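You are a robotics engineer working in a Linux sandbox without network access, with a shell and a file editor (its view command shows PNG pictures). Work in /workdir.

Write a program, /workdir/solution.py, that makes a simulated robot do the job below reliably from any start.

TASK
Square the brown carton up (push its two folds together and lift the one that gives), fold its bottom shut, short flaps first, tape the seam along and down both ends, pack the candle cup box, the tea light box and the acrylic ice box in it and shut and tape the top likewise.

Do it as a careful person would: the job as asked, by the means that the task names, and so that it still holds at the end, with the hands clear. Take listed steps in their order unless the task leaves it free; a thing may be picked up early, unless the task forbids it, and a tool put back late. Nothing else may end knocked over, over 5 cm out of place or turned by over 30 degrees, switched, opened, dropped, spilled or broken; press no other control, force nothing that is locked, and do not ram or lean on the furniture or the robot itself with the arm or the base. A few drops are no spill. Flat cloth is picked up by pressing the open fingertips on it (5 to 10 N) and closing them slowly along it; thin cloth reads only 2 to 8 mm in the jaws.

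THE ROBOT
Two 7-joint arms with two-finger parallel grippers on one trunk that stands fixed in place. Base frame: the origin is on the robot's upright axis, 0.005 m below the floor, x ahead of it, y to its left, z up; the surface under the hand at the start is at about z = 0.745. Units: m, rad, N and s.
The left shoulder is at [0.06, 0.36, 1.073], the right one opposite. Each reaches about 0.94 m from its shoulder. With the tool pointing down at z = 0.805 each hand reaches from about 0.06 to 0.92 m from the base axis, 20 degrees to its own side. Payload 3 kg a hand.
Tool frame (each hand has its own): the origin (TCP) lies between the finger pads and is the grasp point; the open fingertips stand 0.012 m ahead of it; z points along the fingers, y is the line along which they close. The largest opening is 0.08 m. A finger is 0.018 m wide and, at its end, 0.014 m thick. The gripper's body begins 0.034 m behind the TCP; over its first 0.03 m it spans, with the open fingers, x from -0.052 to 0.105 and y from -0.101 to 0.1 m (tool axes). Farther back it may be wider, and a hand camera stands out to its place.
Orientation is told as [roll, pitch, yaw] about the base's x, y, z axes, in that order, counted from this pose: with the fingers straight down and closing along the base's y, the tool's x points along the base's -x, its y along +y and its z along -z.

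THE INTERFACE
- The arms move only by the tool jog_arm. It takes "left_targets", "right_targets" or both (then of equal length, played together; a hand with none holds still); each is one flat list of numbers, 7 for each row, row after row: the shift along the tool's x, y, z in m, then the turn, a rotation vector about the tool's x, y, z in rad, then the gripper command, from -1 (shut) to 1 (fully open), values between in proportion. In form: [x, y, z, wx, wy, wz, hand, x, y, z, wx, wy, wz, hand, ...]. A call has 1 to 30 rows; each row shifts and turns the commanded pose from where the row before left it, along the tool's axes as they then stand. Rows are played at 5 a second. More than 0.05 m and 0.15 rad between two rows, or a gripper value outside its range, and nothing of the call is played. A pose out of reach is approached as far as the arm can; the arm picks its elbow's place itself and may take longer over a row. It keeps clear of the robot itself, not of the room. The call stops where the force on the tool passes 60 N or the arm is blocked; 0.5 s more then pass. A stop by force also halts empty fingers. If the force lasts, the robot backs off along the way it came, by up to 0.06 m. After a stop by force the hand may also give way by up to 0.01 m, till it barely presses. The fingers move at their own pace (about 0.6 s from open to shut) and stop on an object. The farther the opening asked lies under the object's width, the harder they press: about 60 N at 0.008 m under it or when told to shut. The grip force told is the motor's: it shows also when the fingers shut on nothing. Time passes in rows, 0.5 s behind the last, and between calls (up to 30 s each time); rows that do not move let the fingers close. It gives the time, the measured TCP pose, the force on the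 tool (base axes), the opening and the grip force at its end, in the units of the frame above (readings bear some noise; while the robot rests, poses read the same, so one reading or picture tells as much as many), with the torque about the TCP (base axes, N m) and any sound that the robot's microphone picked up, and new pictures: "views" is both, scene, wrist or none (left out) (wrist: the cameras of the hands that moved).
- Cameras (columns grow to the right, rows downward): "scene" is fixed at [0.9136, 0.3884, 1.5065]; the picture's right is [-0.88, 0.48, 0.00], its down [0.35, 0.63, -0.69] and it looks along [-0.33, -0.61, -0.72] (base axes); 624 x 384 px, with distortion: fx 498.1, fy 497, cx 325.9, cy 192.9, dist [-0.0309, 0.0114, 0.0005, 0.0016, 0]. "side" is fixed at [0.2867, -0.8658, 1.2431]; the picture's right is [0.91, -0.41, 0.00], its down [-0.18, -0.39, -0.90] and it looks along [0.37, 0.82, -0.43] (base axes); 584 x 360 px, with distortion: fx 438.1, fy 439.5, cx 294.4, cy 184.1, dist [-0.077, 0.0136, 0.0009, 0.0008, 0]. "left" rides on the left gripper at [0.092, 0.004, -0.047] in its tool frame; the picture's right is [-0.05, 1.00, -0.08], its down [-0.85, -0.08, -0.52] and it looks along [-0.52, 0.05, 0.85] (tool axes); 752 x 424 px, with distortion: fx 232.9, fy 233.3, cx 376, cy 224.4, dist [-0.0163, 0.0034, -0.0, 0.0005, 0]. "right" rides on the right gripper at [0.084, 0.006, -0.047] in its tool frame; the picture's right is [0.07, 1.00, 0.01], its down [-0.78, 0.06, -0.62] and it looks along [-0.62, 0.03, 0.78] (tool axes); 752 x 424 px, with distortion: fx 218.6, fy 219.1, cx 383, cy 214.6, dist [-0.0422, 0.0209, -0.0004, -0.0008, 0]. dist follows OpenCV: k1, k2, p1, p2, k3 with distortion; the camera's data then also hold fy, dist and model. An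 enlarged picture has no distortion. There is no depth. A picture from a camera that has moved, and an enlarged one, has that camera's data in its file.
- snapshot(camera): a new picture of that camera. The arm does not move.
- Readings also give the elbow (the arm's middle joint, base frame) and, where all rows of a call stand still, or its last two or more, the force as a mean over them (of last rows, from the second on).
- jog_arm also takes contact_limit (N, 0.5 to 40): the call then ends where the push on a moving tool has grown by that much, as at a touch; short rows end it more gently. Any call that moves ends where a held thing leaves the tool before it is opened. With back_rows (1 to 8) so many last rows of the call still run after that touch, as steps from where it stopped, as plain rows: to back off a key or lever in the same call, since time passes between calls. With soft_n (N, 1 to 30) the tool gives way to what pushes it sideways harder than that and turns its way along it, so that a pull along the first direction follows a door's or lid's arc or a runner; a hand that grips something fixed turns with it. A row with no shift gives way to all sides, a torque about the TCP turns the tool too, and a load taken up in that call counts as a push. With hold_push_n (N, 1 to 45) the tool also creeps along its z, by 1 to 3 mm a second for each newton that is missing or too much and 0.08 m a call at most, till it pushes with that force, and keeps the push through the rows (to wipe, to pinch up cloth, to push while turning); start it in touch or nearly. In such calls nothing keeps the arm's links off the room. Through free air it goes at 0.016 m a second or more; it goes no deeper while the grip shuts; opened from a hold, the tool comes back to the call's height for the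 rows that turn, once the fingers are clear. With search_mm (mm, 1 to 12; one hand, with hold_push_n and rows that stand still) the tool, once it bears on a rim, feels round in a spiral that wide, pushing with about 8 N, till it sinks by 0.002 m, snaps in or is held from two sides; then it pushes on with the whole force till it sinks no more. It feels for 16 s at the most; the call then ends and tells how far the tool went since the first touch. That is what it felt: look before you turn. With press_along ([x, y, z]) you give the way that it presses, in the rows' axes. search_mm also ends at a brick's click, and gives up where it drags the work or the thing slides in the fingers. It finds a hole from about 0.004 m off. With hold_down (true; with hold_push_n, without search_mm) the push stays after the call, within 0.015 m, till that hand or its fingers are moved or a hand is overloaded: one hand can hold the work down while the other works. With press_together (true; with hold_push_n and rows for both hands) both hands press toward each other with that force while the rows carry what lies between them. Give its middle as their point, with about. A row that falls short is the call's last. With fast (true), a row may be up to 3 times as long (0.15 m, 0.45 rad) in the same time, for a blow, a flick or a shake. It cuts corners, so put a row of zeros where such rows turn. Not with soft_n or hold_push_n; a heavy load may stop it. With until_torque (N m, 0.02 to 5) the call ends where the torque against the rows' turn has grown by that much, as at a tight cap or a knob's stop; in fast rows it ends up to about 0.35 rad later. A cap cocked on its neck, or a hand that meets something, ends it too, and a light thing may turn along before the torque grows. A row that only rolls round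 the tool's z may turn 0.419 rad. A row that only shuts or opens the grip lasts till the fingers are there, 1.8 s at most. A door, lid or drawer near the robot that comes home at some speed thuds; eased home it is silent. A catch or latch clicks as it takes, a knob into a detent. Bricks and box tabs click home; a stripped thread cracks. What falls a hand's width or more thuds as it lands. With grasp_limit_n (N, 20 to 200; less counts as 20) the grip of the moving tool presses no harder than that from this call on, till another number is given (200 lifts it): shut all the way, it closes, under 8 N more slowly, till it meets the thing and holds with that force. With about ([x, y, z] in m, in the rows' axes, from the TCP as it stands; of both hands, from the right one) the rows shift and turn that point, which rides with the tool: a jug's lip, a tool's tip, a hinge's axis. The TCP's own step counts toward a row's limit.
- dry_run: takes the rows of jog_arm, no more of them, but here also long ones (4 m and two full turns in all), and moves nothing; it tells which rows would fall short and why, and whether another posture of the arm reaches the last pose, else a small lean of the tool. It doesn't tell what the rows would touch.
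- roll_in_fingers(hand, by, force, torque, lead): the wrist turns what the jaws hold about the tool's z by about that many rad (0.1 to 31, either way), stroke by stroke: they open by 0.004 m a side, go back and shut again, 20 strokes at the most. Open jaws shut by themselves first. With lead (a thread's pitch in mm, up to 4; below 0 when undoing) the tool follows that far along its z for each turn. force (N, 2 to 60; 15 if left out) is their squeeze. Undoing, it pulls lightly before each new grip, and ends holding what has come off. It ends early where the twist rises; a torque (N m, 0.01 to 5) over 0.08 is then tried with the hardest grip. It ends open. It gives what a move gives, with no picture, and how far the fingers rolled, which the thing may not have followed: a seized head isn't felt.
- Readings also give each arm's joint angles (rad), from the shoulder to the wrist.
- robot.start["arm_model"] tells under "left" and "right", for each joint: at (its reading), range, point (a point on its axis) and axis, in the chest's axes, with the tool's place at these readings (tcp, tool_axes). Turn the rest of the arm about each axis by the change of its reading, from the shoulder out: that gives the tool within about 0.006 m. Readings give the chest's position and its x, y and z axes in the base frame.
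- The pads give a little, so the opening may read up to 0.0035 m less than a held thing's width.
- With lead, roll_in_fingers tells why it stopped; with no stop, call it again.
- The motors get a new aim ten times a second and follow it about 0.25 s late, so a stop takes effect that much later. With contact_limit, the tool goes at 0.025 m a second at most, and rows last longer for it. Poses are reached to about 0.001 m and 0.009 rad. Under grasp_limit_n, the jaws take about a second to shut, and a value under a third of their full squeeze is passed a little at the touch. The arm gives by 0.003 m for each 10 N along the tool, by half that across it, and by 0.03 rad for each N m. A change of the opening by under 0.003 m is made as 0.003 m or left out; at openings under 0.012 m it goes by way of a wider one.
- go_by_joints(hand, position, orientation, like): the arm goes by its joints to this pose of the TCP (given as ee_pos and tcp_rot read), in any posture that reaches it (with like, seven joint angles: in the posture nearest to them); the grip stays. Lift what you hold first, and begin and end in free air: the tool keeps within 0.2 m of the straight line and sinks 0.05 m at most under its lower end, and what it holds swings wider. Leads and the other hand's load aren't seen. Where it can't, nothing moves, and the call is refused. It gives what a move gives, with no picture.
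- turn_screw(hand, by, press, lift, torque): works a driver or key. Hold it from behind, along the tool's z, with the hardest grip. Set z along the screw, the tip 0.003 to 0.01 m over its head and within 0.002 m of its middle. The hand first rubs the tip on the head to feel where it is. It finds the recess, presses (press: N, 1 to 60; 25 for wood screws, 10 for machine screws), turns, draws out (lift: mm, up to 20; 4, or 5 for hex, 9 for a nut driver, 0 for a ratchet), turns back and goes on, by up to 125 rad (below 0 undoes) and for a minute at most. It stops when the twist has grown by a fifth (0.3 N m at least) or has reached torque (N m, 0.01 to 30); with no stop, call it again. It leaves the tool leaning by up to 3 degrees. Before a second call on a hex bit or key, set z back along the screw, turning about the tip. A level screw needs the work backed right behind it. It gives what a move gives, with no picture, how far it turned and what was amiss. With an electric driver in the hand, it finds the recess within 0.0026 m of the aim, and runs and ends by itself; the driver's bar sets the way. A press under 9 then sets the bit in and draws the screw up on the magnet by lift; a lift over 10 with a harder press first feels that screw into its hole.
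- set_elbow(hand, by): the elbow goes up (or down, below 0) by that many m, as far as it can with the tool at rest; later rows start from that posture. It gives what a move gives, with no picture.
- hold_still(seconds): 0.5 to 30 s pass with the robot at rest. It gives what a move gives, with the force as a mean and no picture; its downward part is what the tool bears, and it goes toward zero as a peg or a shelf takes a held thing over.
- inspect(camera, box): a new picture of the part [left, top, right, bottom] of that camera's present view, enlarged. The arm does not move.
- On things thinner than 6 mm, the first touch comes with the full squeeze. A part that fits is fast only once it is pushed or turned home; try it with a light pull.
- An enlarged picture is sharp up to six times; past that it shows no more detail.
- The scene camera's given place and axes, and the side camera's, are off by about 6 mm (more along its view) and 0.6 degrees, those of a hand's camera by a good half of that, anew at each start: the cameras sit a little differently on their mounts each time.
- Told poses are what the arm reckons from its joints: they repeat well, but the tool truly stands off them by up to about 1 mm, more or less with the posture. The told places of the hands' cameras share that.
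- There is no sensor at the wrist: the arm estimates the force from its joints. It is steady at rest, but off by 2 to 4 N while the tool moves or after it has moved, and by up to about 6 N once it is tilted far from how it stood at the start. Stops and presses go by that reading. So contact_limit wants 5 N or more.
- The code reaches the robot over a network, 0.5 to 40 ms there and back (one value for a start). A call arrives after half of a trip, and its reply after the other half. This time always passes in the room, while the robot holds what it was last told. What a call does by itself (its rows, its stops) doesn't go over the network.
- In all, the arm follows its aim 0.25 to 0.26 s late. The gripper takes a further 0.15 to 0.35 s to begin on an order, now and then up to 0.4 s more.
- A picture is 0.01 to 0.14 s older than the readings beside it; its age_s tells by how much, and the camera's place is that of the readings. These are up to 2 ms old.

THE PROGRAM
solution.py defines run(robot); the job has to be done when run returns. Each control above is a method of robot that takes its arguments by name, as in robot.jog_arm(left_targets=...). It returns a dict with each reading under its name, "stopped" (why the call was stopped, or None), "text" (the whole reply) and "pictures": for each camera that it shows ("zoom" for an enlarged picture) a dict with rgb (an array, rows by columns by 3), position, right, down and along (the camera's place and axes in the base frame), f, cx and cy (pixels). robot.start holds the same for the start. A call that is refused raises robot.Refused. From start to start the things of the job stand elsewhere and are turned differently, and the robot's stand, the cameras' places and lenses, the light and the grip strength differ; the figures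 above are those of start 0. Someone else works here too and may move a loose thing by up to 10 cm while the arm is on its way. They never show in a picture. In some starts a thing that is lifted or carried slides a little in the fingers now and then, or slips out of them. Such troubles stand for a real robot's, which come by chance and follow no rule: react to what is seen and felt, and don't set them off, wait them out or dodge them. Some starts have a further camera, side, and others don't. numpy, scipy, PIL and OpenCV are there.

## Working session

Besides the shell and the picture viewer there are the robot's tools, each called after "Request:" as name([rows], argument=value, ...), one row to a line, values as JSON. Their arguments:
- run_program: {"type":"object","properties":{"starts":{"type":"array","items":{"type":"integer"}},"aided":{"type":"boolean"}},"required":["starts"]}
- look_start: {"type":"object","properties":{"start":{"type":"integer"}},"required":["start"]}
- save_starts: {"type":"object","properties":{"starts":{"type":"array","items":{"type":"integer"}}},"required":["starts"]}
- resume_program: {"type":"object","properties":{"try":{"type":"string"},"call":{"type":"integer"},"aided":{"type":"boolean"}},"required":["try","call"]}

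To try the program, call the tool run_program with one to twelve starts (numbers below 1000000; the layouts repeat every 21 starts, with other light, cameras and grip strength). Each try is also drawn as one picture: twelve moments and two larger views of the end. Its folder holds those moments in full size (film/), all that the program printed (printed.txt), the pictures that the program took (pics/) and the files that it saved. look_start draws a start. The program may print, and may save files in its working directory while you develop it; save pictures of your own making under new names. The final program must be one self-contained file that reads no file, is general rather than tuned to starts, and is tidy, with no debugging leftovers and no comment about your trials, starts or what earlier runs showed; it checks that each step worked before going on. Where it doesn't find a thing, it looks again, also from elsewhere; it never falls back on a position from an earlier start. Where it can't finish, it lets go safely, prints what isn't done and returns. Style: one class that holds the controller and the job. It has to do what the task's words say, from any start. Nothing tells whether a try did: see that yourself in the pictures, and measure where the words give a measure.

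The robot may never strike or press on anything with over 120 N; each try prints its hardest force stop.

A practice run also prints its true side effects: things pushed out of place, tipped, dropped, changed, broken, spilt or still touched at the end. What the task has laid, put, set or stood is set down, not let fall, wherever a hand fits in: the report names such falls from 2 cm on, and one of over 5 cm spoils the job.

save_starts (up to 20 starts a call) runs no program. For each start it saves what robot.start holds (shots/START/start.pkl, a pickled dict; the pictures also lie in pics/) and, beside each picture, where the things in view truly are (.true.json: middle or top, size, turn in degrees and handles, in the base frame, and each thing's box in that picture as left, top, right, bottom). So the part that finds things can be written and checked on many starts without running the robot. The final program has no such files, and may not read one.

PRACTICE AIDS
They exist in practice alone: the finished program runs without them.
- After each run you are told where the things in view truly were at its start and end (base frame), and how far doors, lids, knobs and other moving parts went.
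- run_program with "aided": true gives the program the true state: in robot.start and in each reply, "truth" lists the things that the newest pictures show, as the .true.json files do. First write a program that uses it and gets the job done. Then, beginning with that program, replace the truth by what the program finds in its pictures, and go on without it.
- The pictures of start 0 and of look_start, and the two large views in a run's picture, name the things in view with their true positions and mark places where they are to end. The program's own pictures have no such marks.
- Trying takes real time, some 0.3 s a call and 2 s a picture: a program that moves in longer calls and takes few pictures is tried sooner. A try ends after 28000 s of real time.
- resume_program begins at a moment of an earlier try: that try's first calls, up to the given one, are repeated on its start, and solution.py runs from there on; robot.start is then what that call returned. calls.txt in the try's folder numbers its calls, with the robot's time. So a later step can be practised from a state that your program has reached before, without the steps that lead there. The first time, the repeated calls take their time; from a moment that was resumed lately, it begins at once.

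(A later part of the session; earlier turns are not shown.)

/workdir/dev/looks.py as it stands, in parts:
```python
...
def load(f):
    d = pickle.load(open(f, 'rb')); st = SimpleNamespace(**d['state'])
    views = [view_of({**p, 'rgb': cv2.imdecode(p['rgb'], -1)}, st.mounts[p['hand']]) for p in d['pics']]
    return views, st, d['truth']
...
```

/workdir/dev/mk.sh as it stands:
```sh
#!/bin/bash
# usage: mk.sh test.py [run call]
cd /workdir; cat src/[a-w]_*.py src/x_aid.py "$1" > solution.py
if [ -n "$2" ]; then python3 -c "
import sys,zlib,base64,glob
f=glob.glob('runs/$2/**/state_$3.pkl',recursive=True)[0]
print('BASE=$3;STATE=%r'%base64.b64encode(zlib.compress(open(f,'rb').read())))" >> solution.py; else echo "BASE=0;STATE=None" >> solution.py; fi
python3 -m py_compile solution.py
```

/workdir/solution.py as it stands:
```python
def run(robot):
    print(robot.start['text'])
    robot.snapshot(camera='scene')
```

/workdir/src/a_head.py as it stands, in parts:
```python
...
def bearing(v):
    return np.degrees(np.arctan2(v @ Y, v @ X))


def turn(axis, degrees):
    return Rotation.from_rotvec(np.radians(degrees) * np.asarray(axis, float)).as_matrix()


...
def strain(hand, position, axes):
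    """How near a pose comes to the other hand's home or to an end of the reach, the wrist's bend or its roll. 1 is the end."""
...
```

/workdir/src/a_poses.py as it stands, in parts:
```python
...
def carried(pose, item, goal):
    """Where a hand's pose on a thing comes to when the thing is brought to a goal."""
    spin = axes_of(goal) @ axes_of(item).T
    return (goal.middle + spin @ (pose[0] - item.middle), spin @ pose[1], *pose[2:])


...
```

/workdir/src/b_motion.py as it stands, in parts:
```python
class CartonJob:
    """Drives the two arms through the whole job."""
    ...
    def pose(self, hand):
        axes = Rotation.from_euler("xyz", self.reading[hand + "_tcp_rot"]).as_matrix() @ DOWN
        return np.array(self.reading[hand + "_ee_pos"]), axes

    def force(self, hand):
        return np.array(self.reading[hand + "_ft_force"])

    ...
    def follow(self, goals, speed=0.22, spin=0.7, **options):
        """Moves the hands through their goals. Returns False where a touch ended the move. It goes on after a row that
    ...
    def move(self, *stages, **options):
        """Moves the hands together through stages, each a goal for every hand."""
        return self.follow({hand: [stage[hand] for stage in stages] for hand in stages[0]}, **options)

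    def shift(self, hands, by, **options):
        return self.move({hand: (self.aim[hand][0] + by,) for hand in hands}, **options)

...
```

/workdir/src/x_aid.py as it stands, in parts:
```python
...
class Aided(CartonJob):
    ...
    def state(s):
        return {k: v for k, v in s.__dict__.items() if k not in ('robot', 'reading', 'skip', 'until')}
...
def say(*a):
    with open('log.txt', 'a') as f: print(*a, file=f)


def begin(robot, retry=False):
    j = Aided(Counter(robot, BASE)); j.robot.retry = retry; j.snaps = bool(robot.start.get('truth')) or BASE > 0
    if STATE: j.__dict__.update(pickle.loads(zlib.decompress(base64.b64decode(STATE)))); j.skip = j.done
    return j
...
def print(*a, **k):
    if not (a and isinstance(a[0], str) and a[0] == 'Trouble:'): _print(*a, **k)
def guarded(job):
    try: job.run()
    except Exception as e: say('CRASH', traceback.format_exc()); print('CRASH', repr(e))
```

View /workdir/runs/117_start119/film.png

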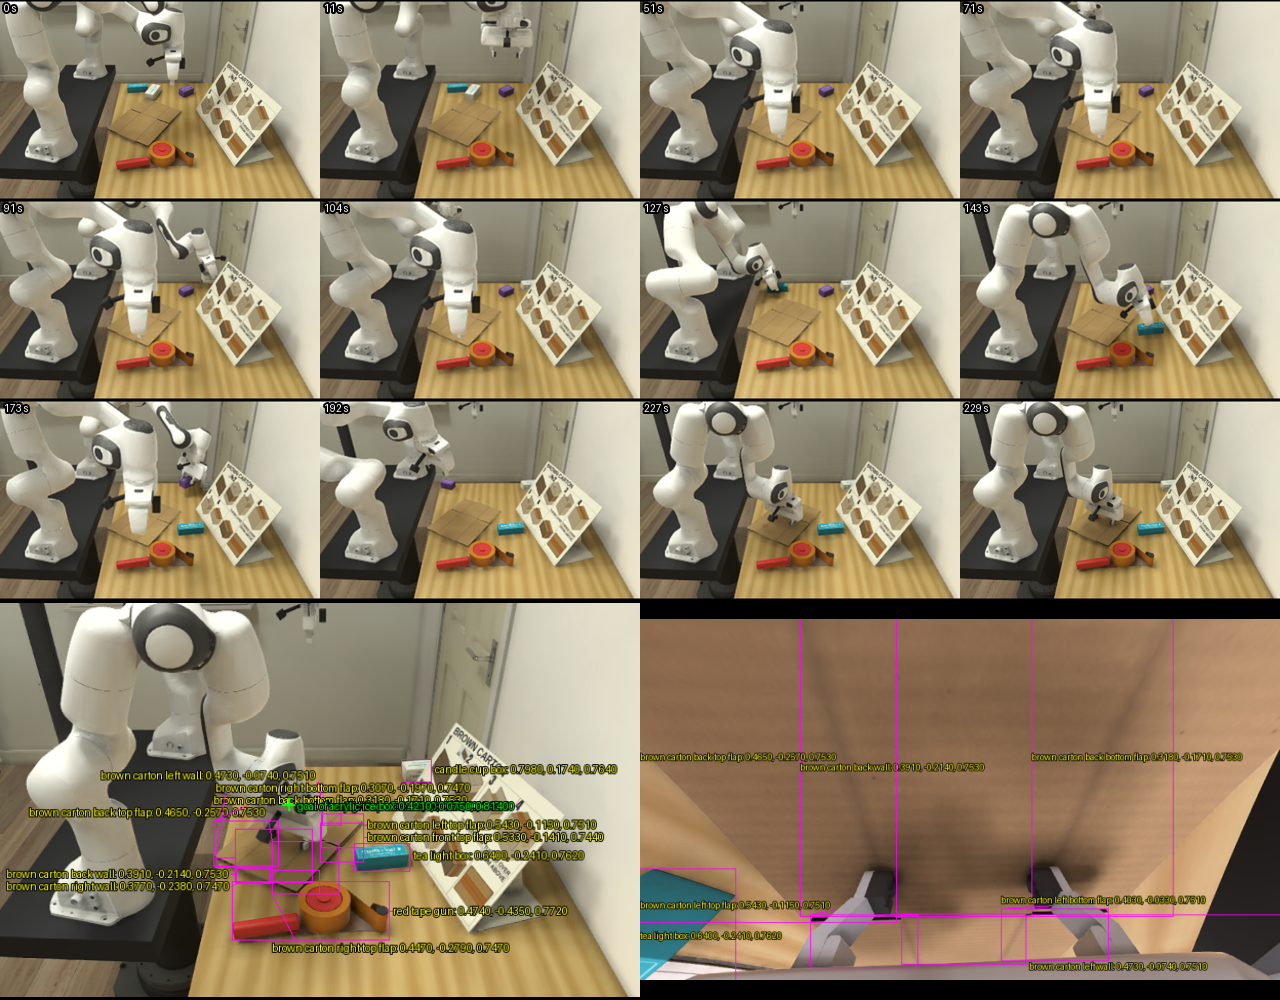

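```bash
cd /workdir && cat src/x_aid.py; cat dev/smoke.py; cat dev/sum.sh dev/lg.sh dev/sub.py; grep -n "def between" -A8 src/a_image.py
```

```text
import pickle, os, sys, traceback, zlib, base64
np.set_printoptions(precision=4, suppress=True, linewidth=200)


class Counter:
    def __init__(s, robot, base):
        s.robot, s.n, s.start, s.Refused, s.truth = robot, base, robot.start, robot.Refused, {}
        s.take(robot.start)
    def take(s, o):
        t = o.get('truth') or []
        t = {x['name']: x for x in (t.get('things', []) if isinstance(t, dict) else t)}
        if o.get('pictures') or 'last' not in s.__dict__: s.last = t; s.truth.update(t)
        return o
    def __getattr__(s, k):
        def call(**kw):
            o = s.take(getattr(s.robot, k)(**kw))
            s.n += 1
            if s.n > 1300: raise KeyError('call cap')
            if k == 'jog_arm':
                odd = [l[:160] for l in o['text'].split('\n') if not l.startswith(('time', 'left_', 'right_', 'chest', 'left joints allow', 'right joints allow', 'stops so far'))]
                odd = [l[:28] if 'as much as was asked' in l else l for l in odd if 'icture' not in l]
                if odd: say('  [%d]' % s.n, odd, *[np.round(o[h + '_joint angles'], 1) for h in HANDS if 'reach' in o['text'] and h + ' hand out' in o['text']])
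            return o
        return call


def panel_centres(th, fl):
    w = np.array([np.cos(th), 0, np.sin(th)]); S, T, N = np.eye(3); m = np.array([np.sin(th), 0, -np.cos(th)])
    o = N * 0.00175; W = {'front': (o, N, 0.0503), 'back': (o + w * WIDTH, -N, 0.0503), 'left': (o - S * LENGTH / 2 + w * WIDTH / 2, m, 0.046), 'right': (o + S * LENGTH / 2 + w * WIDTH / 2, -m, 0.046)}
    out = {}
    for k, (c, i, h) in W.items():
        out['brown carton' if k == 'front' else 'brown carton %s wall' % k] = c - i * 0.00175
        for e, sg in (('top', 1), ('bottom', -1)):
            n = 'brown carton %s %s flap' % (k, e); a = np.radians(fl.get(n, 0))
            out[n] = c + T * sg * (h + 0.0342 * np.cos(a)) + i * (0.0342 * np.sin(a) - 0.00175)
    return out


class Aided(CartonJob):
    snaps, close_up = True, False
    def true_state(s, cams=('scene', 'side')):
        r = s.robot
        if cams: r.truth = {k: v for k, v in r.truth.items() if 'carton' not in k}
        for c in cams:
            try: r.snapshot(camera=c)
            except r.Refused: pass
        t = r.truth if cams else r.last; fl = {k: v['now'] for k, v in t.items() if 'flap' in k}
        th = [t[k]['now'] for k in ('brown carton left wall', 'brown carton right wall') if k in t] + [180 - t[k]['now'] for k in ('brown carton back wall',) if k in t]
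        th = np.radians((th + [88.88])[0]); M = panel_centres(th, fl); K = [k for k in M if k in t]
        if len(K) < 3: return None
        A = np.array([M[k] for k in K]); B = np.array([t[k]['centre'] for k in K])
        R = Rotation.align_vectors(B - B.mean(0), A - A.mean(0))[0].as_matrix(); o = B.mean(0) - R @ A.mean(0)
        mid = o + R @ (np.array([np.cos(th), 0, np.sin(th)]) * WIDTH / 2 + [0, 0, 0.00175])
        return SimpleNamespace(middle=mid, R=R, origin=o + R[:, 2] * 0.00175, angle=np.degrees(th), flaps=fl, yaw=bearing(R[:, 0]))
    def told(s, c):
        return '' if c is None else 'th %.1f %s mid %s yaw %.1f T %s' % (c.angle, ' '.join('%s%s=%.0f' % (k.split()[2][0], k.split()[3][0], v) for k, v in sorted(c.flaps.items(), key=lambda a: a[0].split()[3] + a[0]) if abs(v) > 2), np.round(c.middle, 3), c.yaw, np.round(c.R[:, 1], 3))
    def off(s, i):
        if i.name == 'carton':
            c = s.true_state(())
            if c is None: return 'at %s %.1f ang %.1f' % (np.round(i.middle, 3), i.yaw, i.angle)
            return 'off %s yaw %.1f ang %.1f' % (np.round((i.middle - (c.origin if i.lying else c.middle)) * 1000), wrap(i.yaw - c.yaw, 180), i.angle)
        t = s.robot.last.get('red tape gun' if i.name == 'tape gun' else i.name)
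        if not t: return 'at %s %.1f' % (np.round(i.middle, 3), i.yaw)
        m = np.array(t['centre']) - (i.name == 'tape gun') * (heading(t['yaw']) * 0.037 + heading(t['yaw'] + 90) * 0.0168)
        return 'off %s yaw %.1f' % (np.round((i.middle - m) * 1000), wrap(bearing(axes_of(i)[:, 0]) - t['yaw'], 180))
    def log(s, tag, *a):
        if tag == 'approach': txt = '%s %s | there %s | gain %.2f support %.2f' % (a[0].name, s.off(a[0]), s.off(a[1]), a[3], a[4])
        elif tag == 'found': txt = '%s %s support %.2f' % (a[0].name, s.off(a[0]), a[1])
        elif tag == 'load': txt = '%s %s pitch %.1f shift %s support %.2f gap %.4f %.0f N' % (a[0].name, s.off(a[0]), a[0].pitch, np.round(1000 * (s.pose(s.load.hand)[1].T @ (a[0].middle - s.pose(s.load.hand)[0]) - s.load.offset), 1), a[1], s.gap(s.load.hand), s.reading[s.load.hand + '_finger_force'])
        elif tag == 'carton': txt = '%s folds %s || %s' % (s.off(s.carton), np.round(s.carton.folds), s.told(s.true_state(())))
        elif tag == 'taped': txt = str(np.round(a[0], 2))
        elif tag == 'closed': txt = str(np.round(a, 1))
        elif tag == 'work': txt = '%s %s %s' % (s.work.place, s.work.yaws, np.round(a, 2))
        elif tag == 'roll': txt = '%s %s R%s L%s' % (np.round(s.roller, 4), s.roller_place(), s.force('right'), s.force('left')) + (' gap %.1f %s' % (s.gap('right') * 1000, s.told(s.true_state())) if s.close_up else '')
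        else: txt = '%s L%s R%s | %s' % (' '.join(str(np.round(x, 4)) for x in a), s.force('left'), s.force('right'), s.told(s.true_state()) if s.snaps else '')
        say('%d %s: %s' % (s.robot.n, tag, txt), *['twist %s %.2f' % (h, s.twist(h)) for h in HANDS if s.twist(h) > 0.6 and tag in ('found', 'approach', 'trouble')])
    def look(s, hands=HANDS):
        views = CartonJob.look(s, hands)
        pics = [{**v.picture, 'hand': h, 'rgb': cv2.imencode('.png', v.picture['rgb'])[1]} for v, h in zip(views, hands)]
        if s.work: pickle.dump(dict(pics=pics, truth=s.robot.last, state=s.state()), open('look_%d.pkl' % s.robot.n, 'wb'))
        return views
    def state(s):
        return {k: v for k, v in s.__dict__.items() if k not in ('robot', 'reading', 'skip', 'until')}
    done, skip, until = 0, 0, 99
    def insist(s, step, *a):
        if s.skip: s.skip -= 1; return
        if s.done >= s.until: raise RuntimeError('until')
        CartonJob.insist(s, step, *a); s.done += 1
        pickle.dump(s.state(), open('state_%d.pkl' % s.robot.n, 'wb'))
        say('== %d step %d %s t=%.0f' % (s.robot.n, s.done, step.__name__, s.reading['time']))
    def recover(s):
        say('TROUBLE ' + ' < '.join('%s:%d' % (f.name, f.lineno) for f in traceback.extract_tb(sys.exc_info()[2])[:0:-1]), sys.exc_info()[1])
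        if not s.robot.retry: raise RuntimeError('no retry')
        CartonJob.recover(s)


def say(*a):
    with open('log.txt', 'a') as f: print(*a, file=f)


def begin(robot, retry=False):
    j = Aided(Counter(robot, BASE)); j.robot.retry = retry; j.snaps = bool(robot.start.get('truth')) or BASE > 0
    if STATE: j.__dict__.update(pickle.loads(zlib.decompress(base64.b64decode(STATE)))); j.skip = j.done
    return j
def zoom(s, cam, P, rad):
    pic = s.robot.snapshot(camera=cam)['pictures'][cam]; d = P - pic['position']; z = d @ pic['along']
    u, v, r = pic['cx'] + pic['f'] * (d @ pic['right']) / z, pic['cy'] + pic['f'] * (d @ pic['down']) / z, rad / z * pic['f']
    H, W = pic['rgb'].shape[:2]
    s.robot.inspect(camera=cam, box=[int(max(0, u - r * W / H)), int(max(0, v - r)), int(min(W, u + r * W / H)), int(min(H, v + r))])
_print = print
def print(*a, **k):
    if not (a and isinstance(a[0], str) and a[0] == 'Trouble:'): _print(*a, **k)
def guarded(job):
    try: job.run()
    except Exception as e: say('CRASH', traceback.format_exc()); print('CRASH', repr(e))
"""Runs solution.py against a kinematic stub (no physics, vision stubbed, checks off) to catch plain coding errors."""
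import os, sys, pickle, glob
os.chdir('/workdir'); G = {'__name__': '__main__'}
S = pickle.load(open('data/scenes.pkl', 'rb'))[int((sys.argv + [4])[1])]; start = pickle.load(open(glob.glob('shots/*/start.pkl')[0], 'rb'))
exec(compile(open('solution.py').read(), 'solution.py', 'exec'))
os.makedirs('tmp/smoke', exist_ok=True); os.chdir('tmp/smoke'); os.system('rm -f *')
class Stub:
    class Refused(Exception): pass
    def __init__(s): s.start = {k: v for k, v in start.items() if k != 'truth'}; s.o = dict(s.start, stopped=None, text='heard: rip, snap'); s.n = 0
    def jog_arm(s, **k):
        s.o = o = dict(s.o); s.n += 1
        for h in HANDS:
            rows = np.reshape(k.get(h + '_targets', []), (-1, 7)); assert len(rows) <= 30
            p, R = np.array(o[h + '_ee_pos']), Rotation.from_euler('xyz', o[h + '_tcp_rot']).as_matrix() @ DOWN
            for r in rows:
                assert length(r[:3]) <= 0.05 and length(r[3:6]) <= 0.15 and abs(r[6]) <= 1, r
                p, R = p + R @ r[:3], R @ Rotation.from_rotvec(r[3:6]).as_matrix()
            o[h + '_ee_pos'], o[h + '_tcp_rot'] = p, Rotation.from_matrix(R @ DOWN).as_euler('xyz')
        return o
    def __getattr__(s, k): return lambda **kw: s.o
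def require(c, t): pass
_locate = locate
def locate(views, item, *a, **k):
    if item.name == 'leaflet': vars(item).update(vars(S[1][5]))
    return 0.9
def fit(*a, **k): return 0.9
def tinted(*a): return 0.9
def line_support(*a): return 0.1
def table_edges(*a): return list(S[2])
def seen_fold(v, c, i): return c.folds[i]
def make_out(s, views):
    s.table = S[0]; s.boxes = [laid(b, s.table)[0] for b in S[1][:3]]; s.carton, s.gun = S[1][3:5]; return []
CartonJob.make_out = make_out; _tt = CartonJob.touch_table
CartonJob.touch_table = lambda s, t: (_tt(s, t), S[0])[1]
def tape_contrast(*a): return np.ones(3)
CartonJob.look = lambda s, hands=HANDS: (s.settle(hands), [None])[1]
if 'Aided' in globals(): del Aided.look
r = Stub(); run(r); print(r.n, 'calls'); os.system('grep -A30 "CRASH\\|TROUBLE" log.txt 2>/dev/null | tail -12 | cut -c1-200')
#!/bin/bash
# usage: sum.sh run
for d in /workdir/runs/$1_start*; do echo "# $(basename $d) $(grep '^==' $d/log.txt | tail -1) | $(tail -1 $d/printed.txt | cut -c1-90)"; awk '/^==/{s=$4+1} /trouble:/{n=$1} /^TROUBLE/{print "  step " s " call " n ": " substr($0,9,230)}' $d/log.txt | sed 's/require:[0-9]* < //; s/:[0-9][0-9][0-9]*//g'; done
#!/bin/bash
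# usage: lg.sh run_startN from to [width]
awk -v a=$2 -v b=$3 '{n=$1; if(n=="==")n=$2; gsub(/[][]/,"",n)} n+0>=a && n+0<=b' /workdir/runs/$1/log.txt | sed 's/; the commanded pose.*//; s/, approached as far as the arm can//; s/ (1 is at the shoulder)//g; s/  */ /g; s/ T \[.*//' | cut -c1-${4:-220}
def sub(f,*pairs):
    f='/workdir/'+f; s=open(f).read()
    if isinstance(pairs[0],str): pairs=[pairs]
    for a,b in pairs:
        assert a in s,(f,a); s=s.replace(a,b)
    open(f,'w').write(s)
def cut(f,a,b,new):
    f='/workdir/'+f; s=open(f).read(); i=s.index(a); k=s.index(b,i) if b else len(s)
    open(f,'w').write(s[:i]+new+s[k:])
94:def between(item, goal):
95-    """A thing at steps along its straight way to a goal."""
96-    count = int(np.linalg.norm(goal.middle - item.middle) / 0.03 + abs(goal.yaw - item.yaw) / 10) + 2
97-    return [changed(item, middle=middle, yaw=yaw)
98-            for middle, yaw in zip(np.linspace(item.middle, goal.middle, count), np.linspace(item.yaw, goal.yaw, count))]
99-
100-
101-def clearance(points, blocks):
102-    """How far the nearest of the points stays from the blocks, below 0 inside one. Takes many sets of points at once."""
```

```bash
cd /workdir && cat > dev/t_drag.py <<'E'

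def run(robot):
    s = begin(robot, False); s.until = 3
    drag = CartonJob.drag
    def spy(s, hand, pose, item, steps):
        pickle.dump((hand, pose, item, steps, s.state()), open('drag_%d.pkl' % s.robot.n, 'wb'))
        say('drag', s.robot.n, hand, pose[0], bearing(-pose[1][:, 0]), carried(pose, item, steps[-1])[0], steps[-1].yaw - item.yaw, s.reading[hand + '_joint angles'])
        say([round(float(strain(hand, *carried(pose, item, st)[:2])), 3) for st in steps])
        drag(s, hand, pose, item, steps)
    Aided.drag = spy
    guarded(s)
E
dev/mk.sh dev/t_drag.py && OMP_NUM_THREADS=1 python3 dev/smoke.py; cat runs/116_start114/printed.txt runs/116_start117/printed.txt; grep -l "passed its limit" runs/1[01]*/log.txt | head -30; grep -h -B1 "passed its limit" runs/1[01]*/log.txt | cut -c1-200 | head -60
```

```text
Stopped (until). Not done: squaring the carton up, and all that follows it.
83 calls
Trouble: the tea light box has been moved
Trouble: stopped in row 10 (right hand): the force on the tool passed its limit at 60 N (the readings are from after the stop); the commanded pose is now the measured one
The carton is packed, shut and taped.
The carton is packed, shut and taped.
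runs/101_start78/log.txt
runs/110_start76/log.txt
60 approach: carton off [ 1. -1. -2.] yaw 0.0 ang 2.0 | there off [ 5. -3. -2.] yaw -0.4 ang 2.0 | gain 0.00 support 0.29
  [63] ['stopped in row 5 (left hand): the force on the tool passed its limit at 60 N (the readings are from after the stop); the commanded pose is now the measured one']
--
  [367] ['right hand out of reach, approached as far as the arm can: row 1 (row 1: the arm is stretched; short by 0.007 m and 0.017 rad)'] [ 0.1  1.4  0.1  0.4  0.6  2.5 -2.4]
  [368] ['right hand out of reach, approached as far as the arm can: row 1 (row 1: the arm is stretched; short by 0.008 m and 0.017 rad)', 'stopped in row 2 (right hand): the force on the tool passed 
370 trouble:  L[-0.8  3.4 -2.7] R[5.6 0.4 0.2] | th 87.1 bb=50 fb=37 lb=88 rb=89 mid [ 0.533 -0.138  0.86 ] yaw -107.9 T [ 0. -0. -1.] twist left 1.22
TROUBLE require:76 < follow:878 < move:887 < bring_carton:1622 < restore_carton:1629 stopped in row 2 (right hand): the force on the tool passed its limit at 64 N (the readings are from after the stop
```

Request:
run_program(starts=[119,114,117])

```text
start 119: the program ran to its end; ended at 204 s after 73 calls; force stops 1, the hardest at 110 N; side effects: carton back is still touched; carton back top is still touched; picture: runs/118_start119/film.png
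truly, at the start (base frame, m): brown carton middle [0.459, -0.099, 0.744], turned -120.0 degrees; candle cup box middle [0.45, 0.085, 0.764], turned 69.0 degrees; brown carton inside top [0.42, -0.077, 0.814], turned -120.0 degrees; tea light box middle [0.356, 0.135, 0.762], turned -171.0 degrees; acrylic ice box middle [0.643, 0.102, 0.763], turned -143.0 degrees; brown carton left top flap middle [0.543, -0.117, 0.751], turned to 0.0 degrees (shut 90.0, open 0.0); brown carton front top flap middle [0.532, -0.142, 0.744], turned to 0.0 degrees (shut 90.0, open 0.0); brown carton back top flap middle [0.464, -0.259, 0.753], turned to 0.0 degrees (shut 90.0, open 0.0); brown carton right top flap middle [0.446, -0.281, 0.747], turned to -0.0 degrees (shut 90.0, open 0.0); brown carton left wall middle [0.473, -0.076, 0.751], turned to 2.0 degrees (shut 90.0, open 0.0); brown carton back wall middle [0.39, -0.216, 0.753], turned to 178.0 degrees (shut 90.0, open 0.0); brown carton right wall middle [0.376, -0.24, 0.747], turned to 2.0 degrees (shut 90.0, open 0.0); red tape gun middle [0.474, -0.435, 0.772], turned 13.0 degrees; leaflet middle [0.835, -0.234, 0.875], turned -74.0 degrees; brown carton left bottom flap middle [0.403, -0.034, 0.751], turned to 0.0 degrees (shut 90.0, open 0.0); brown carton front bottom flap middle [0.385, -0.056, 0.744], turned to 0.0 degrees (shut 90.0, open 0.0)
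truly, at the end (base frame, m): brown carton middle [0.459, -0.098, 0.744], turned -120.0 degrees; candle cup box middle [0.798, 0.175, 0.764], turned 10.0 degrees; brown carton inside top [0.42, -0.076, 0.814], turned -120.0 degrees; tea light box middle [0.641, -0.241, 0.762], turned -171.0 degrees; acrylic ice box middle [0.296, 0.176, 0.763], turned 157.0 degrees; brown carton back wall middle [0.391, -0.215, 0.753], turned to 178.0 degrees (shut 90.0, open 0.0); brown carton right wall middle [0.377, -0.239, 0.747], turned to 2.0 degrees (shut 90.0, open 0.0); brown carton back top flap middle [0.464, -0.258, 0.753], turned to 0.1 degrees (shut 90.0, open 0.0); brown carton back bottom flap middle [0.317, -0.172, 0.753], turned to 0.0 degrees (shut 90.0, open 0.0); brown carton right top flap middle [0.447, -0.28, 0.747], turned to -0.0 degrees (shut 90.0, open 0.0); brown carton right bottom flap middle [0.307, -0.197, 0.747], turned to -0.0 degrees (shut 90.0, open 0.0); brown carton left wall middle [0.473, -0.074, 0.751], turned to 2.0 degrees (shut 90.0, open 0.0); brown carton front top flap middle [0.532, -0.141, 0.744], turned to 0.1 degrees (shut 90.0, open 0.0); brown carton front bottom flap middle [0.385, -0.055, 0.744], turned to 0.0 degrees (shut 90.0, open 0.0); brown carton left top flap middle [0.543, -0.115, 0.751], turned to 0.0 degrees (shut 90.0, open 0.0); brown carton left bottom flap middle [0.403, -0.033, 0.751], turned to 0.0 degrees (shut 90.0, open 0.0)
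truly, parts that move: brown carton left top flap turns from 90 (shut) to 0 (open) degrees: 0 at the start, 0 to 0 on the way, 0 at the end; brown carton front top flap turns from 90 (shut) to 0 (open) degrees: 0 at the start, 0 to 0.1 on the way, 0.1 at the end; brown carton back top flap turns from 90 (shut) to 0 (open) degrees: 0 at the start, 0 to 0.1 on the way, 0.1 at the end; brown carton right top flap turns from 90 (shut) to 0 (open) degrees: -0 at the start, -0 to -0 on the way, -0 at the end; brown carton left wall turns from 90 (shut) to 0 (open) degrees: 2 at the start, 2 to 2 on the way, 2 at the end; brown carton back wall turns from 90 (shut) to 0 (open) degrees: 178 at the start, 178 to 178 on the way, 178 at the end; brown carton right wall turns from 90 (shut) to 0 (open) degrees: 2 at the start, 2 to 2 on the way, 2 at the end; brown carton left bottom flap turns from 90 (shut) to 0 (open) degrees: 0 at the start, 0 to 0 on the way, 0 at the end
Stopped (no retry). Not done: squaring the carton up, and all that follows it.

start 114: the program ran to its end; ended at 78 s after 17 calls; force stops 0; side effects: none; picture: runs/118_start114/film.png
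truly, at the start (base frame, m): brown carton middle [0.708, -0.217, 0.737], turned -78.0 degrees; candle cup box middle [0.46, -0.111, 0.756], turned 132.0 degrees; brown carton inside top [0.665, -0.226, 0.806], turned -78.0 degrees; tea light box middle [0.517, -0.03, 0.754], turned -67.0 degrees; acrylic ice box middle [0.641, 0.012, 0.755], turned -65.0 degrees; brown carton back bottom flap middle [0.652, -0.366, 0.745], turned to 0.0 degrees (shut 90.0, open 0.0); brown carton left bottom flap middle [0.623, -0.206, 0.743], turned to 0.0 degrees (shut 90.0, open 0.0); brown carton right bottom flap middle [0.661, -0.392, 0.739], turned to -0.0 degrees (shut 90.0, open 0.0); brown carton front bottom flap middle [0.625, -0.234, 0.737], turned to 0.0 degrees (shut 90.0, open 0.0); brown carton left wall middle [0.703, -0.19, 0.743], turned to 2.0 degrees (shut 90.0, open 0.0); brown carton back wall middle [0.735, -0.349, 0.745], turned to 178.0 degrees (shut 90.0, open 0.0); brown carton left top flap middle [0.782, -0.173, 0.743], turned to 0.0 degrees (shut 90.0, open 0.0); brown carton right wall middle [0.741, -0.376, 0.739], turned to 2.0 degrees (shut 90.0, open 0.0); leaflet middle [0.935, 0.012, 0.868], turned -41.0 degrees; brown carton front top flap middle [0.792, -0.2, 0.737], turned to 0.0 degrees (shut 90.0, open 0.0)
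truly, at the end (base frame, m): brown carton middle [0.708, -0.217, 0.737], turned -78.0 degrees; candle cup box middle [0.492, -0.181, 0.756], turned 133.0 degrees; brown carton inside top [0.665, -0.226, 0.806], turned -78.0 degrees; tea light box middle [0.517, -0.03, 0.754], turned -67.0 degrees; acrylic ice box middle [0.641, 0.012, 0.755], turned -65.0 degrees; brown carton left bottom flap middle [0.623, -0.206, 0.743], turned to 0.0 degrees (shut 90.0, open 0.0); brown carton front bottom flap middle [0.625, -0.234, 0.737], turned to 0.0 degrees (shut 90.0, open 0.0); brown carton left wall middle [0.703, -0.19, 0.743], turned to 2.0 degrees (shut 90.0, open 0.0); brown carton back bottom flap middle [0.652, -0.366, 0.745], turned to 0.0 degrees (shut 90.0, open 0.0); brown carton left top flap middle [0.782, -0.173, 0.743], turned to 0.0 degrees (shut 90.0, open 0.0); brown carton front top flap middle [0.792, -0.2, 0.737], turned to 0.0 degrees (shut 90.0, open 0.0); brown carton right bottom flap middle [0.661, -0.392, 0.739], turned to -0.0 degrees (shut 90.0, open 0.0); brown carton back wall middle [0.735, -0.349, 0.745], turned to 178.0 degrees (shut 90.0, open 0.0); brown carton right wall middle [0.741, -0.376, 0.739], turned to 2.0 degrees (shut 90.0, open 0.0); brown carton back top flap middle [0.819, -0.332, 0.745], turned to 0.0 degrees (shut 90.0, open 0.0); brown carton right top flap middle [0.82, -0.36, 0.739], turned to -0.0 degrees (shut 90.0, open 0.0)
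truly, parts that move: brown carton back bottom flap turns from 90 (shut) to 0 (open) degrees: 0 at the start, 0 to 0 on the way, 0 at the end; brown carton left bottom flap turns from 90 (shut) to 0 (open) degrees: 0 at the start, 0 to 0 on the way, 0 at the end; brown carton right bottom flap turns from 90 (shut) to 0 (open) degrees: -0 at the start, -0 to -0 on the way, -0 at the end; brown carton front bottom flap turns from 90 (shut) to 0 (open) degrees: 0 at the start, 0 to 0 on the way, 0 at the end; brown carton left wall turns from 90 (shut) to 0 (open) degrees: 2 at the start, 2 to 2 on the way, 2 at the end; brown carton back wall turns from 90 (shut) to 0 (open) degrees: 178 at the start, 178 to 178 on the way, 178 at the end; brown carton left top flap turns from 90 (shut) to 0 (open) degrees: 0 at the start, 0 to 0 on the way, 0 at the end; brown carton right wall turns from 90 (shut) to 0 (open) degrees: 2 at the start, 2 to 2 on the way, 2 at the end
Stopped (no retry). Not done: finding the things and making room, and all that follows it.

start 117: the program ran to its end; ended at 132 s after 38 calls; force stops 0; side effects: none; picture: runs/118_start117/film.png
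truly, at the start (base frame, m): brown carton middle [0.694, -0.22, 0.746], turned -44.0 degrees; candle cup box middle [0.433, -0.109, 0.765], turned 149.0 degrees; brown carton inside top [0.663, -0.252, 0.815], turned -44.0 degrees; tea light box middle [0.492, 0.027, 0.763], turned 38.0 degrees; acrylic ice box middle [0.564, -0.039, 0.764], turned -26.0 degrees; brown carton left bottom flap middle [0.618, -0.259, 0.752], turned to 0.0 degrees (shut 90.0, open 0.0); brown carton front bottom flap middle [0.635, -0.281, 0.746], turned to 0.0 degrees (shut 90.0, open 0.0); brown carton left wall middle [0.674, -0.201, 0.752], turned to 2.0 degrees (shut 90.0, open 0.0); brown carton back bottom flap middle [0.731, -0.375, 0.755], turned to 0.0 degrees (shut 90.0, open 0.0); brown carton right bottom flap middle [0.753, -0.392, 0.748], turned to -0.0 degrees (shut 90.0, open 0.0); brown carton left top flap middle [0.731, -0.143, 0.752], turned to 0.0 degrees (shut 90.0, open 0.0); brown carton back wall middle [0.791, -0.314, 0.755], turned to 178.0 degrees (shut 90.0, open 0.0); brown carton front top flap middle [0.754, -0.159, 0.746], turned to 0.0 degrees (shut 90.0, open 0.0)
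truly, at the end (base frame, m): brown carton middle [0.694, -0.22, 0.746], turned -44.0 degrees; candle cup box middle [0.433, -0.109, 0.765], turned 149.0 degrees; brown carton inside top [0.663, -0.252, 0.815], turned -44.0 degrees; tea light box middle [0.763, 0.237, 0.763], turned 38.0 degrees; acrylic ice box middle [0.566, -0.036, 0.764], turned -29.0 degrees; brown carton left wall middle [0.674, -0.201, 0.752], turned to 2.0 degrees (shut 90.0, open 0.0); brown carton left top flap middle [0.731, -0.143, 0.752], turned to 0.0 degrees (shut 90.0, open 0.0); brown carton left bottom flap middle [0.618, -0.259, 0.752], turned to 0.0 degrees (shut 90.0, open 0.0); brown carton front top flap middle [0.754, -0.159, 0.746], turned to 0.0 degrees (shut 90.0, open 0.0); brown carton front bottom flap middle [0.635, -0.281, 0.746], turned to 0.0 degrees (shut 90.0, open 0.0); brown carton back wall middle [0.791, -0.314, 0.755], turned to 178.0 degrees (shut 90.0, open 0.0); brown carton back top flap middle [0.85, -0.254, 0.755], turned to 0.0 degrees (shut 90.0, open 0.0); door lever middle [0.812, 0.642, 1.025], turned to -0.0 degrees (shut 0.0, open 40.0); brown carton back bottom flap middle [0.731, -0.375, 0.755], turned to 0.0 degrees (shut 90.0, open 0.0); brown carton right bottom flap middle [0.753, -0.392, 0.748], turned to -0.0 degrees (shut 90.0, open 0.0); door middle [0.647, 0.879, 1.003], turned to 0.0 degrees (shut 0.0, open 100.0)
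truly, parts that move: brown carton left bottom flap turns from 90 (shut) to 0 (open) degrees: 0 at the start, 0 to 0 on the way, 0 at the end; brown carton front bottom flap turns from 90 (shut) to 0 (open) degrees: 0 at the start, 0 to 0 on the way, 0 at the end; brown carton left wall turns from 90 (shut) to 0 (open) degrees: 2 at the start, 2 to 2 on the way, 2 at the end; brown carton back bottom flap turns from 90 (shut) to 0 (open) degrees: 0 at the start, 0 to 0 on the way, 0 at the end; brown carton right bottom flap turns from 90 (shut) to 0 (open) degrees: -0 at the start, -0 to -0 on the way, -0 at the end; brown carton left top flap turns from 90 (shut) to 0 (open) degrees: 0 at the start, 0 to 0 on the way, 0 at the end; brown carton back wall turns from 90 (shut) to 0 (open) degrees: 178 at the start, 178 to 178 on the way, 178 at the end; brown carton front top flap turns from 90 (shut) to 0 (open) degrees: 0 at the start, 0 to 0 on the way, 0 at the end
Stopped (no retry). Not done: finding the things and making room, and all that follows it.
```

```bash
cd /workdir; tail -8 runs/118_start119/log.txt | cut -c1-300; ls runs/118_start119; tail -4 runs/118_start117/log.txt | cut -c1-300; tail -3 runs/118_start114/log.txt | cut -c1-300; tail -4 runs/118_start119/calls.txt
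```

```text
67 found: carton at [ 0.462 -0.101  0.746] -120.5 ang 2.0 support 0.42
70 approach: carton at [ 0.462 -0.101  0.746] -120.5 ang 2.0 | there at [ 0.456 -0.098  0.746] -120.2 ang 2.0 | gain 0.00 support 0.37 twist right 0.64
drag 70 right [ 0.4136 -0.1832  0.7664] 59.473471311540685 [ 0.4462 -0.0848  0.7664] 9.673618235100648 [-0.265, 0.199, 0.635, 2.716, -0.429, 0.286, -0.262]
[0.789, 0.77, 0.749, 0.728, 0.722, 0.722]
  [72] ['stopped in row 4 (right hand']
  [73] ['stopped in row 9 (right hand): the force on the tool passed its limit at 110 N (the readings are from after the stop); the commanded pose is now the measured on']
73 trouble:  L[-0.2 -2.3 -0.7] R[-0.9 -0.6  3.4] | 
TROUBLE require:79 < follow:917 < drag:1281 < spy:2048 < slide:1304 < lay_out:1488 < open_up:1495 stopped in row 9 (right hand): the force on the tool passed its limit at 110 N (the readings are from after the stop); the commanded pose is now the measured one
calls.txt
drag_70.pkl
film
film.png
log.txt
look_14.pkl
look_17.pkl
look_23.pkl
look_30.pkl
look_34.pkl
look_40.pkl
look_48.pkl
look_51.pkl
look_59.pkl
look_67.pkl
look_70.pkl
pics
printed.txt
solution.py
state_12.pkl
state_64.pkl
37 closed: [-0.9  1.1  7.1]
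  [38] ['stopped in row 4 (right hand): the held thing left the tool; the commanded pose is now the measured one']
38 trouble:  L[-0.1  0.7  0.3] R[ 0.2 -0.1  1. ] | 
TROUBLE require:79 < follow:915 < move:928 < shift:931 < take:1323 < bring:1403 < clear_away:1424 < make_room:1436 < make_room_to_open:1453 stopped in row 4 (right hand): the held thing left the tool; the commanded pose is now the measured one
17 approach: candle cup box at [ 0.461 -0.111  0.756] 132.2 | there at [ 0.461 -0.109  0.756] 132.0 | gain 0.63 support 0.16
17 trouble:  L[ 0.8  1.5 -1.4] R[-0.3  0.2  0.6] | 
TROUBLE require:79 < approach:1094 < take:1317 < bring:1403 < clear_away:1424 < make_room:1436 < make_room_to_open:1453 the candle cup box has been moved
70 198.9 s jog_arm
71 200.5 s jog_arm
72 201.8 s jog_arm
73 204.0 s jog_arm
```

```bash
cd /workdir && cat > dev/t_drag2.py <<'E'

def run(robot):
    s = CartonJob(robot); s.leaflet = None; h = 'right'
    def tell(tag): print(tag, round(s.reading['time'], 1), s.pose(h)[0], np.round(s.reading[h + '_tcp_rot'], 3), s.reading[h + '_joint angles'], s.reading[h + '_elbow'], s.force(h), (s.reading['stopped'] or '')[:90])
    tell('start'); p, R = s.pose(h)
    s.shift([h], UP * 0.03, speed=0.05); tell('up')
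    d = np.array([0.0326, 0.0984, 0])
    for k in range(1, 11):
        s.move({h: (p + UP * 0.03 + d * k / 10, turn(UP, 0.97 * k) @ R)}, speed=0.07, spin=0.4); tell(k)
    s.move({h: (p + UP * 0.03, R)}, speed=0.07, spin=0.4); tell('back')
    s.move({h: (p + UP * 0.03 + d, turn(UP, 9.7) @ R)}, speed=0.07, spin=0.4); tell('there')
E
dev/mk.sh dev/t_drag2.py
```

```text
(no output)
```

Request:
resume_program(try="118_start119", call=72)

```text
start 119: the program ran to its end; ended at 215 s after 13 calls; force stops 0; side effects: none; picture: runs/119_start119/film.png
truly, at the start (base frame, m): brown carton middle [0.459, -0.099, 0.744], turned -120.0 degrees; candle cup box middle [0.45, 0.085, 0.764], turned 69.0 degrees; brown carton inside top [0.42, -0.077, 0.814], turned -120.0 degrees; tea light box middle [0.356, 0.135, 0.762], turned -171.0 degrees; acrylic ice box middle [0.643, 0.102, 0.763], turned -143.0 degrees; brown carton left top flap middle [0.543, -0.117, 0.751], turned to 0.0 degrees (shut 90.0, open 0.0); brown carton front top flap middle [0.532, -0.142, 0.744], turned to 0.0 degrees (shut 90.0, open 0.0); brown carton back top flap middle [0.464, -0.259, 0.753], turned to 0.0 degrees (shut 90.0, open 0.0); brown carton right top flap middle [0.446, -0.281, 0.747], turned to -0.0 degrees (shut 90.0, open 0.0); brown carton left wall middle [0.473, -0.076, 0.751], turned to 2.0 degrees (shut 90.0, open 0.0); brown carton back wall middle [0.39, -0.216, 0.753], turned to 178.0 degrees (shut 90.0, open 0.0); brown carton right wall middle [0.376, -0.24, 0.747], turned to 2.0 degrees (shut 90.0, open 0.0); red tape gun middle [0.474, -0.435, 0.772], turned 13.0 degrees; leaflet middle [0.835, -0.234, 0.875], turned -74.0 degrees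; brown carton left bottom flap middle [0.403, -0.034, 0.751], turned to 0.0 degrees (shut 90.0, open 0.0); brown carton front bottom flap middle [0.385, -0.056, 0.744], turned to 0.0 degrees (shut 90.0, open 0.0)
truly, at the end (base frame, m): brown carton middle [0.459, -0.099, 0.744], turned -120.0 degrees; candle cup box middle [0.798, 0.175, 0.764], turned 10.0 degrees; brown carton inside top [0.42, -0.077, 0.814], turned -120.0 degrees; tea light box middle [0.641, -0.241, 0.762], turned -171.0 degrees; acrylic ice box middle [0.296, 0.176, 0.763], turned 157.0 degrees; brown carton left wall middle [0.473, -0.076, 0.751], turned to 2.0 degrees (shut 90.0, open 0.0); brown carton left bottom flap middle [0.403, -0.034, 0.751], turned to 0.0 degrees (shut 90.0, open 0.0); brown carton front bottom flap middle [0.385, -0.056, 0.744], turned to 0.0 degrees (shut 90.0, open 0.0); brown carton left top flap middle [0.543, -0.117, 0.751], turned to 0.0 degrees (shut 90.0, open 0.0); brown carton front top flap middle [0.532, -0.142, 0.744], turned to 0.0 degrees (shut 90.0, open 0.0); brown carton back wall middle [0.39, -0.216, 0.753], turned to 178.0 degrees (shut 90.0, open 0.0); brown carton back bottom flap middle [0.317, -0.173, 0.753], turned to 0.0 degrees (shut 90.0, open 0.0); brown carton right wall middle [0.376, -0.24, 0.747], turned to 2.0 degrees (shut 90.0, open 0.0); brown carton back top flap middle [0.464, -0.259, 0.753], turned to 0.0 degrees (shut 90.0, open 0.0); brown carton right bottom flap middle [0.306, -0.198, 0.747], turned to -0.0 degrees (shut 90.0, open 0.0); brown carton right top flap middle [0.446, -0.281, 0.747], turned to -0.0 degrees (shut 90.0, open 0.0)
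truly, parts that move: brown carton left top flap turns from 90 (shut) to 0 (open) degrees: 0 at the start, 0 to 0 on the way, 0 at the end; brown carton front top flap turns from 90 (shut) to 0 (open) degrees: 0 at the start, 0 to 0 on the way, 0 at the end; brown carton back top flap turns from 90 (shut) to 0 (open) degrees: 0 at the start, 0 to 0 on the way, 0 at the end; brown carton right top flap turns from 90 (shut) to 0 (open) degrees: -0 at the start, -0 to -0 on the way, -0 at the end; brown carton left wall turns from 90 (shut) to 0 (open) degrees: 2 at the start, 2 to 2 on the way, 2 at the end; brown carton back wall turns from 90 (shut) to 0 (open) degrees: 178 at the start, 178 to 178 on the way, 178 at the end; brown carton right wall turns from 90 (shut) to 0 (open) degrees: 2 at the start, 2 to 2 on the way, 2 at the end; brown carton left bottom flap turns from 90 (shut) to 0 (open) degrees: 0 at the start, 0 to 0 on the way, 0 at the end
start 201.8 [ 0.4135 -0.1836  0.7667] [0.002 0.    1.038] [-0.054, 0.374, 0.36, 2.646, -0.726, 0.194, -0.038] [0.2479, -0.3409, 1.339] [ 0.5 -0.3  2.9] stopped in row 4 (right hand): the force on the tool changed by as much as was asked; the 
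up 203.2 [ 0.413  -0.1843  0.7961] [0.002 0.    1.038] [-0.185, 0.272, 0.522, 2.693, -0.564, 0.25, -0.168] [0.2192, -0.348, 1.358] [ 1.  -0.1  0.2] 
1 203.9 [ 0.4169 -0.1743  0.7965] [0.003 0.002 1.052] [-0.168, 0.286, 0.525, 2.669, -0.564, 0.267, -0.164] [0.2222, -0.3461, 1.3561] [-0.8 -0.5  1.7] 
2 204.6 [ 0.4201 -0.1639  0.7966] [0.002 0.002 1.07 ] [-0.15, 0.3, 0.531, 2.644, -0.565, 0.281, -0.162] [0.226, -0.343, 1.3539] [-0.3 -2.5 -0.4] 
3 205.3 [ 0.4229 -0.1546  0.7963] [0.002 0.002 1.087] [-0.133, 0.316, 0.531, 2.621, -0.571, 0.293, -0.159] [0.2301, -0.3398, 1.3509] [ 0.  -1.6  0. ] 
4 206.0 [ 0.426  -0.1445  0.7962] [0.002 0.    1.105] [-0.115, 0.33, 0.534, 2.597, -0.574, 0.305, -0.155] [0.2329, -0.3378, 1.3492] [ 0.3 -1.6  1.4] 
5 206.8 [ 0.4294 -0.1348  0.7961] [0.002 0.    1.122] [-0.099, 0.347, 0.536, 2.571, -0.578, 0.321, -0.157] [0.2371, -0.3348, 1.3457] [-0.2 -1.7  0.7] 
6 207.5 [ 0.4328 -0.1241  0.7965] [0.001 0.    1.138] [-0.082, 0.361, 0.539, 2.545, -0.581, 0.335, -0.155] [0.2411, -0.3322, 1.343] [-1.3 -1.1  1.9] 
7 208.2 [ 0.4365 -0.1146  0.7964] [0.004 0.002 1.157] [-0.066, 0.38, 0.543, 2.517, -0.583, 0.353, -0.161] [0.2452, -0.3299, 1.3402] [ 0.2 -1.6  0.9] 
8 208.9 [ 0.4391 -0.1053  0.7963] [0.002 0.    1.175] [-0.052, 0.394, 0.545, 2.492, -0.585, 0.365, -0.162] [0.249, -0.327, 1.3379] [-1.2 -2.1  0.6] 
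9 209.6 [ 0.4422 -0.0954  0.7961] [0.002 0.    1.192] [-0.037, 0.41, 0.546, 2.466, -0.588, 0.38, -0.164] [0.2521, -0.324, 1.3348] [ 0.6 -1.7  0.7] 
10 210.4 [ 0.4457 -0.0858  0.7962] [0.002 0.    1.21 ] [-0.021, 0.428, 0.548, 2.438, -0.592, 0.394, -0.168] [0.2559, -0.321, 1.331] [ 1.  -0.4  1.3] 
back 212.5 [ 0.4141 -0.1844  0.7963] [ 0.003 -0.002  1.037] [-0.175, 0.271, 0.513, 2.693, -0.545, 0.248, -0.185] [0.218, -0.3469, 1.358] [-0.4  2.   1.9] 
there 214.6 [ 0.4462 -0.0856  0.7963] [0.002 0.005 1.203] [-0.003, 0.424, 0.536, 2.436, -0.578, 0.398, -0.171] [0.2551, -0.319, 1.332] [ 0.2 -2.5  0.6]
```

```bash
cd /workdir && cat > dev/t_drag2.py <<'E'

def run(robot):
    s = CartonJob(robot); s.leaflet = None; h = 'right'
    def tell(tag): print(tag, round(s.reading['time'], 1), s.pose(h)[0], np.round(s.reading[h + '_tcp_rot'], 3), s.reading[h + '_joint angles'], s.force(h), (s.reading['stopped'] or '')[:90])
    tell('start'); p, R = s.pose(h)
    d = np.array([0.0326, 0.0984, 0])
    s.shift([h], UP * -0.005, speed=0.02); tell('down')
    try:
        s.move({h: (p - UP * 0.005 + d, turn(UP, 9.7) @ R)}, speed=0.07, spin=0.4); tell('there')
        s.move({h: (p - UP * 0.005, R)}, speed=0.07, spin=0.4); tell('back')
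        s.move({h: (p, R)}, speed=0.02); tell('eased')
        for k in range(1, 6):
            s.follow({h: [s.aim[h]] * 5 + [(s.aim[h][0] + d / 10, turn(UP, 0.97 * k) @ R)]}, speed=0.07, spin=0.4, hold_push_n=16, press_along=[0, 0, 1]); tell(k); s.aim[h] = s.pose(h)
    except RuntimeError as e:
        tell('error')
E
dev/mk.sh dev/t_drag2.py; python3 -c "
import pickle,glob
s=pickle.load(open(glob.glob('shots/*/start.pkl')[0],'rb'))
m=s['arm_model']['right']
print(m if not isinstance(m,dict) else {k:v for k,v in m.items()})" | cut -c1-1500
```

```text
{'at': [0.1885, 0.12514, 0.10053, 2.00783, -0.01414, 1.00828, 0.2974], 'range': [[-2.86234, 2.86234], [-1.72788, 1.72788], [-2.86234, 2.86234], [0.10472, 3.03687], [-2.86234, 2.86234], [-0.57596, 3.12414], [-3.64774, 2.07694]], 'point': [[0.06, -0.36, 0.0], [0.06, -0.36, 0.0], [0.0988, -0.3526, 0.3135], [0.1772, -0.3292, 0.3033], [0.5305, -0.2227, 0.1686], [0.5305, -0.2227, 0.1686], [0.6148, -0.197, 0.0617]], 'axis': [[0.0, 0.0, 1.0], [-0.1873, 0.9823, 0.0], [0.1227, 0.0234, 0.9922], [-0.2842, 0.9587, 0.0125], [0.8096, 0.247, -0.5325], [-0.2914, 0.9566, 0.0006], [0.0009, 0.0009, -1.0]], 'slides': [False, False, False, False, False, False, False], 'tcp': [0.6148, -0.1969, -0.0383], 'tool_axes': [[-1.0, 0.0017, -0.0009], [0.0017, 1.0, 0.0009], [0.0009, 0.0009, -1.0]]}
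```

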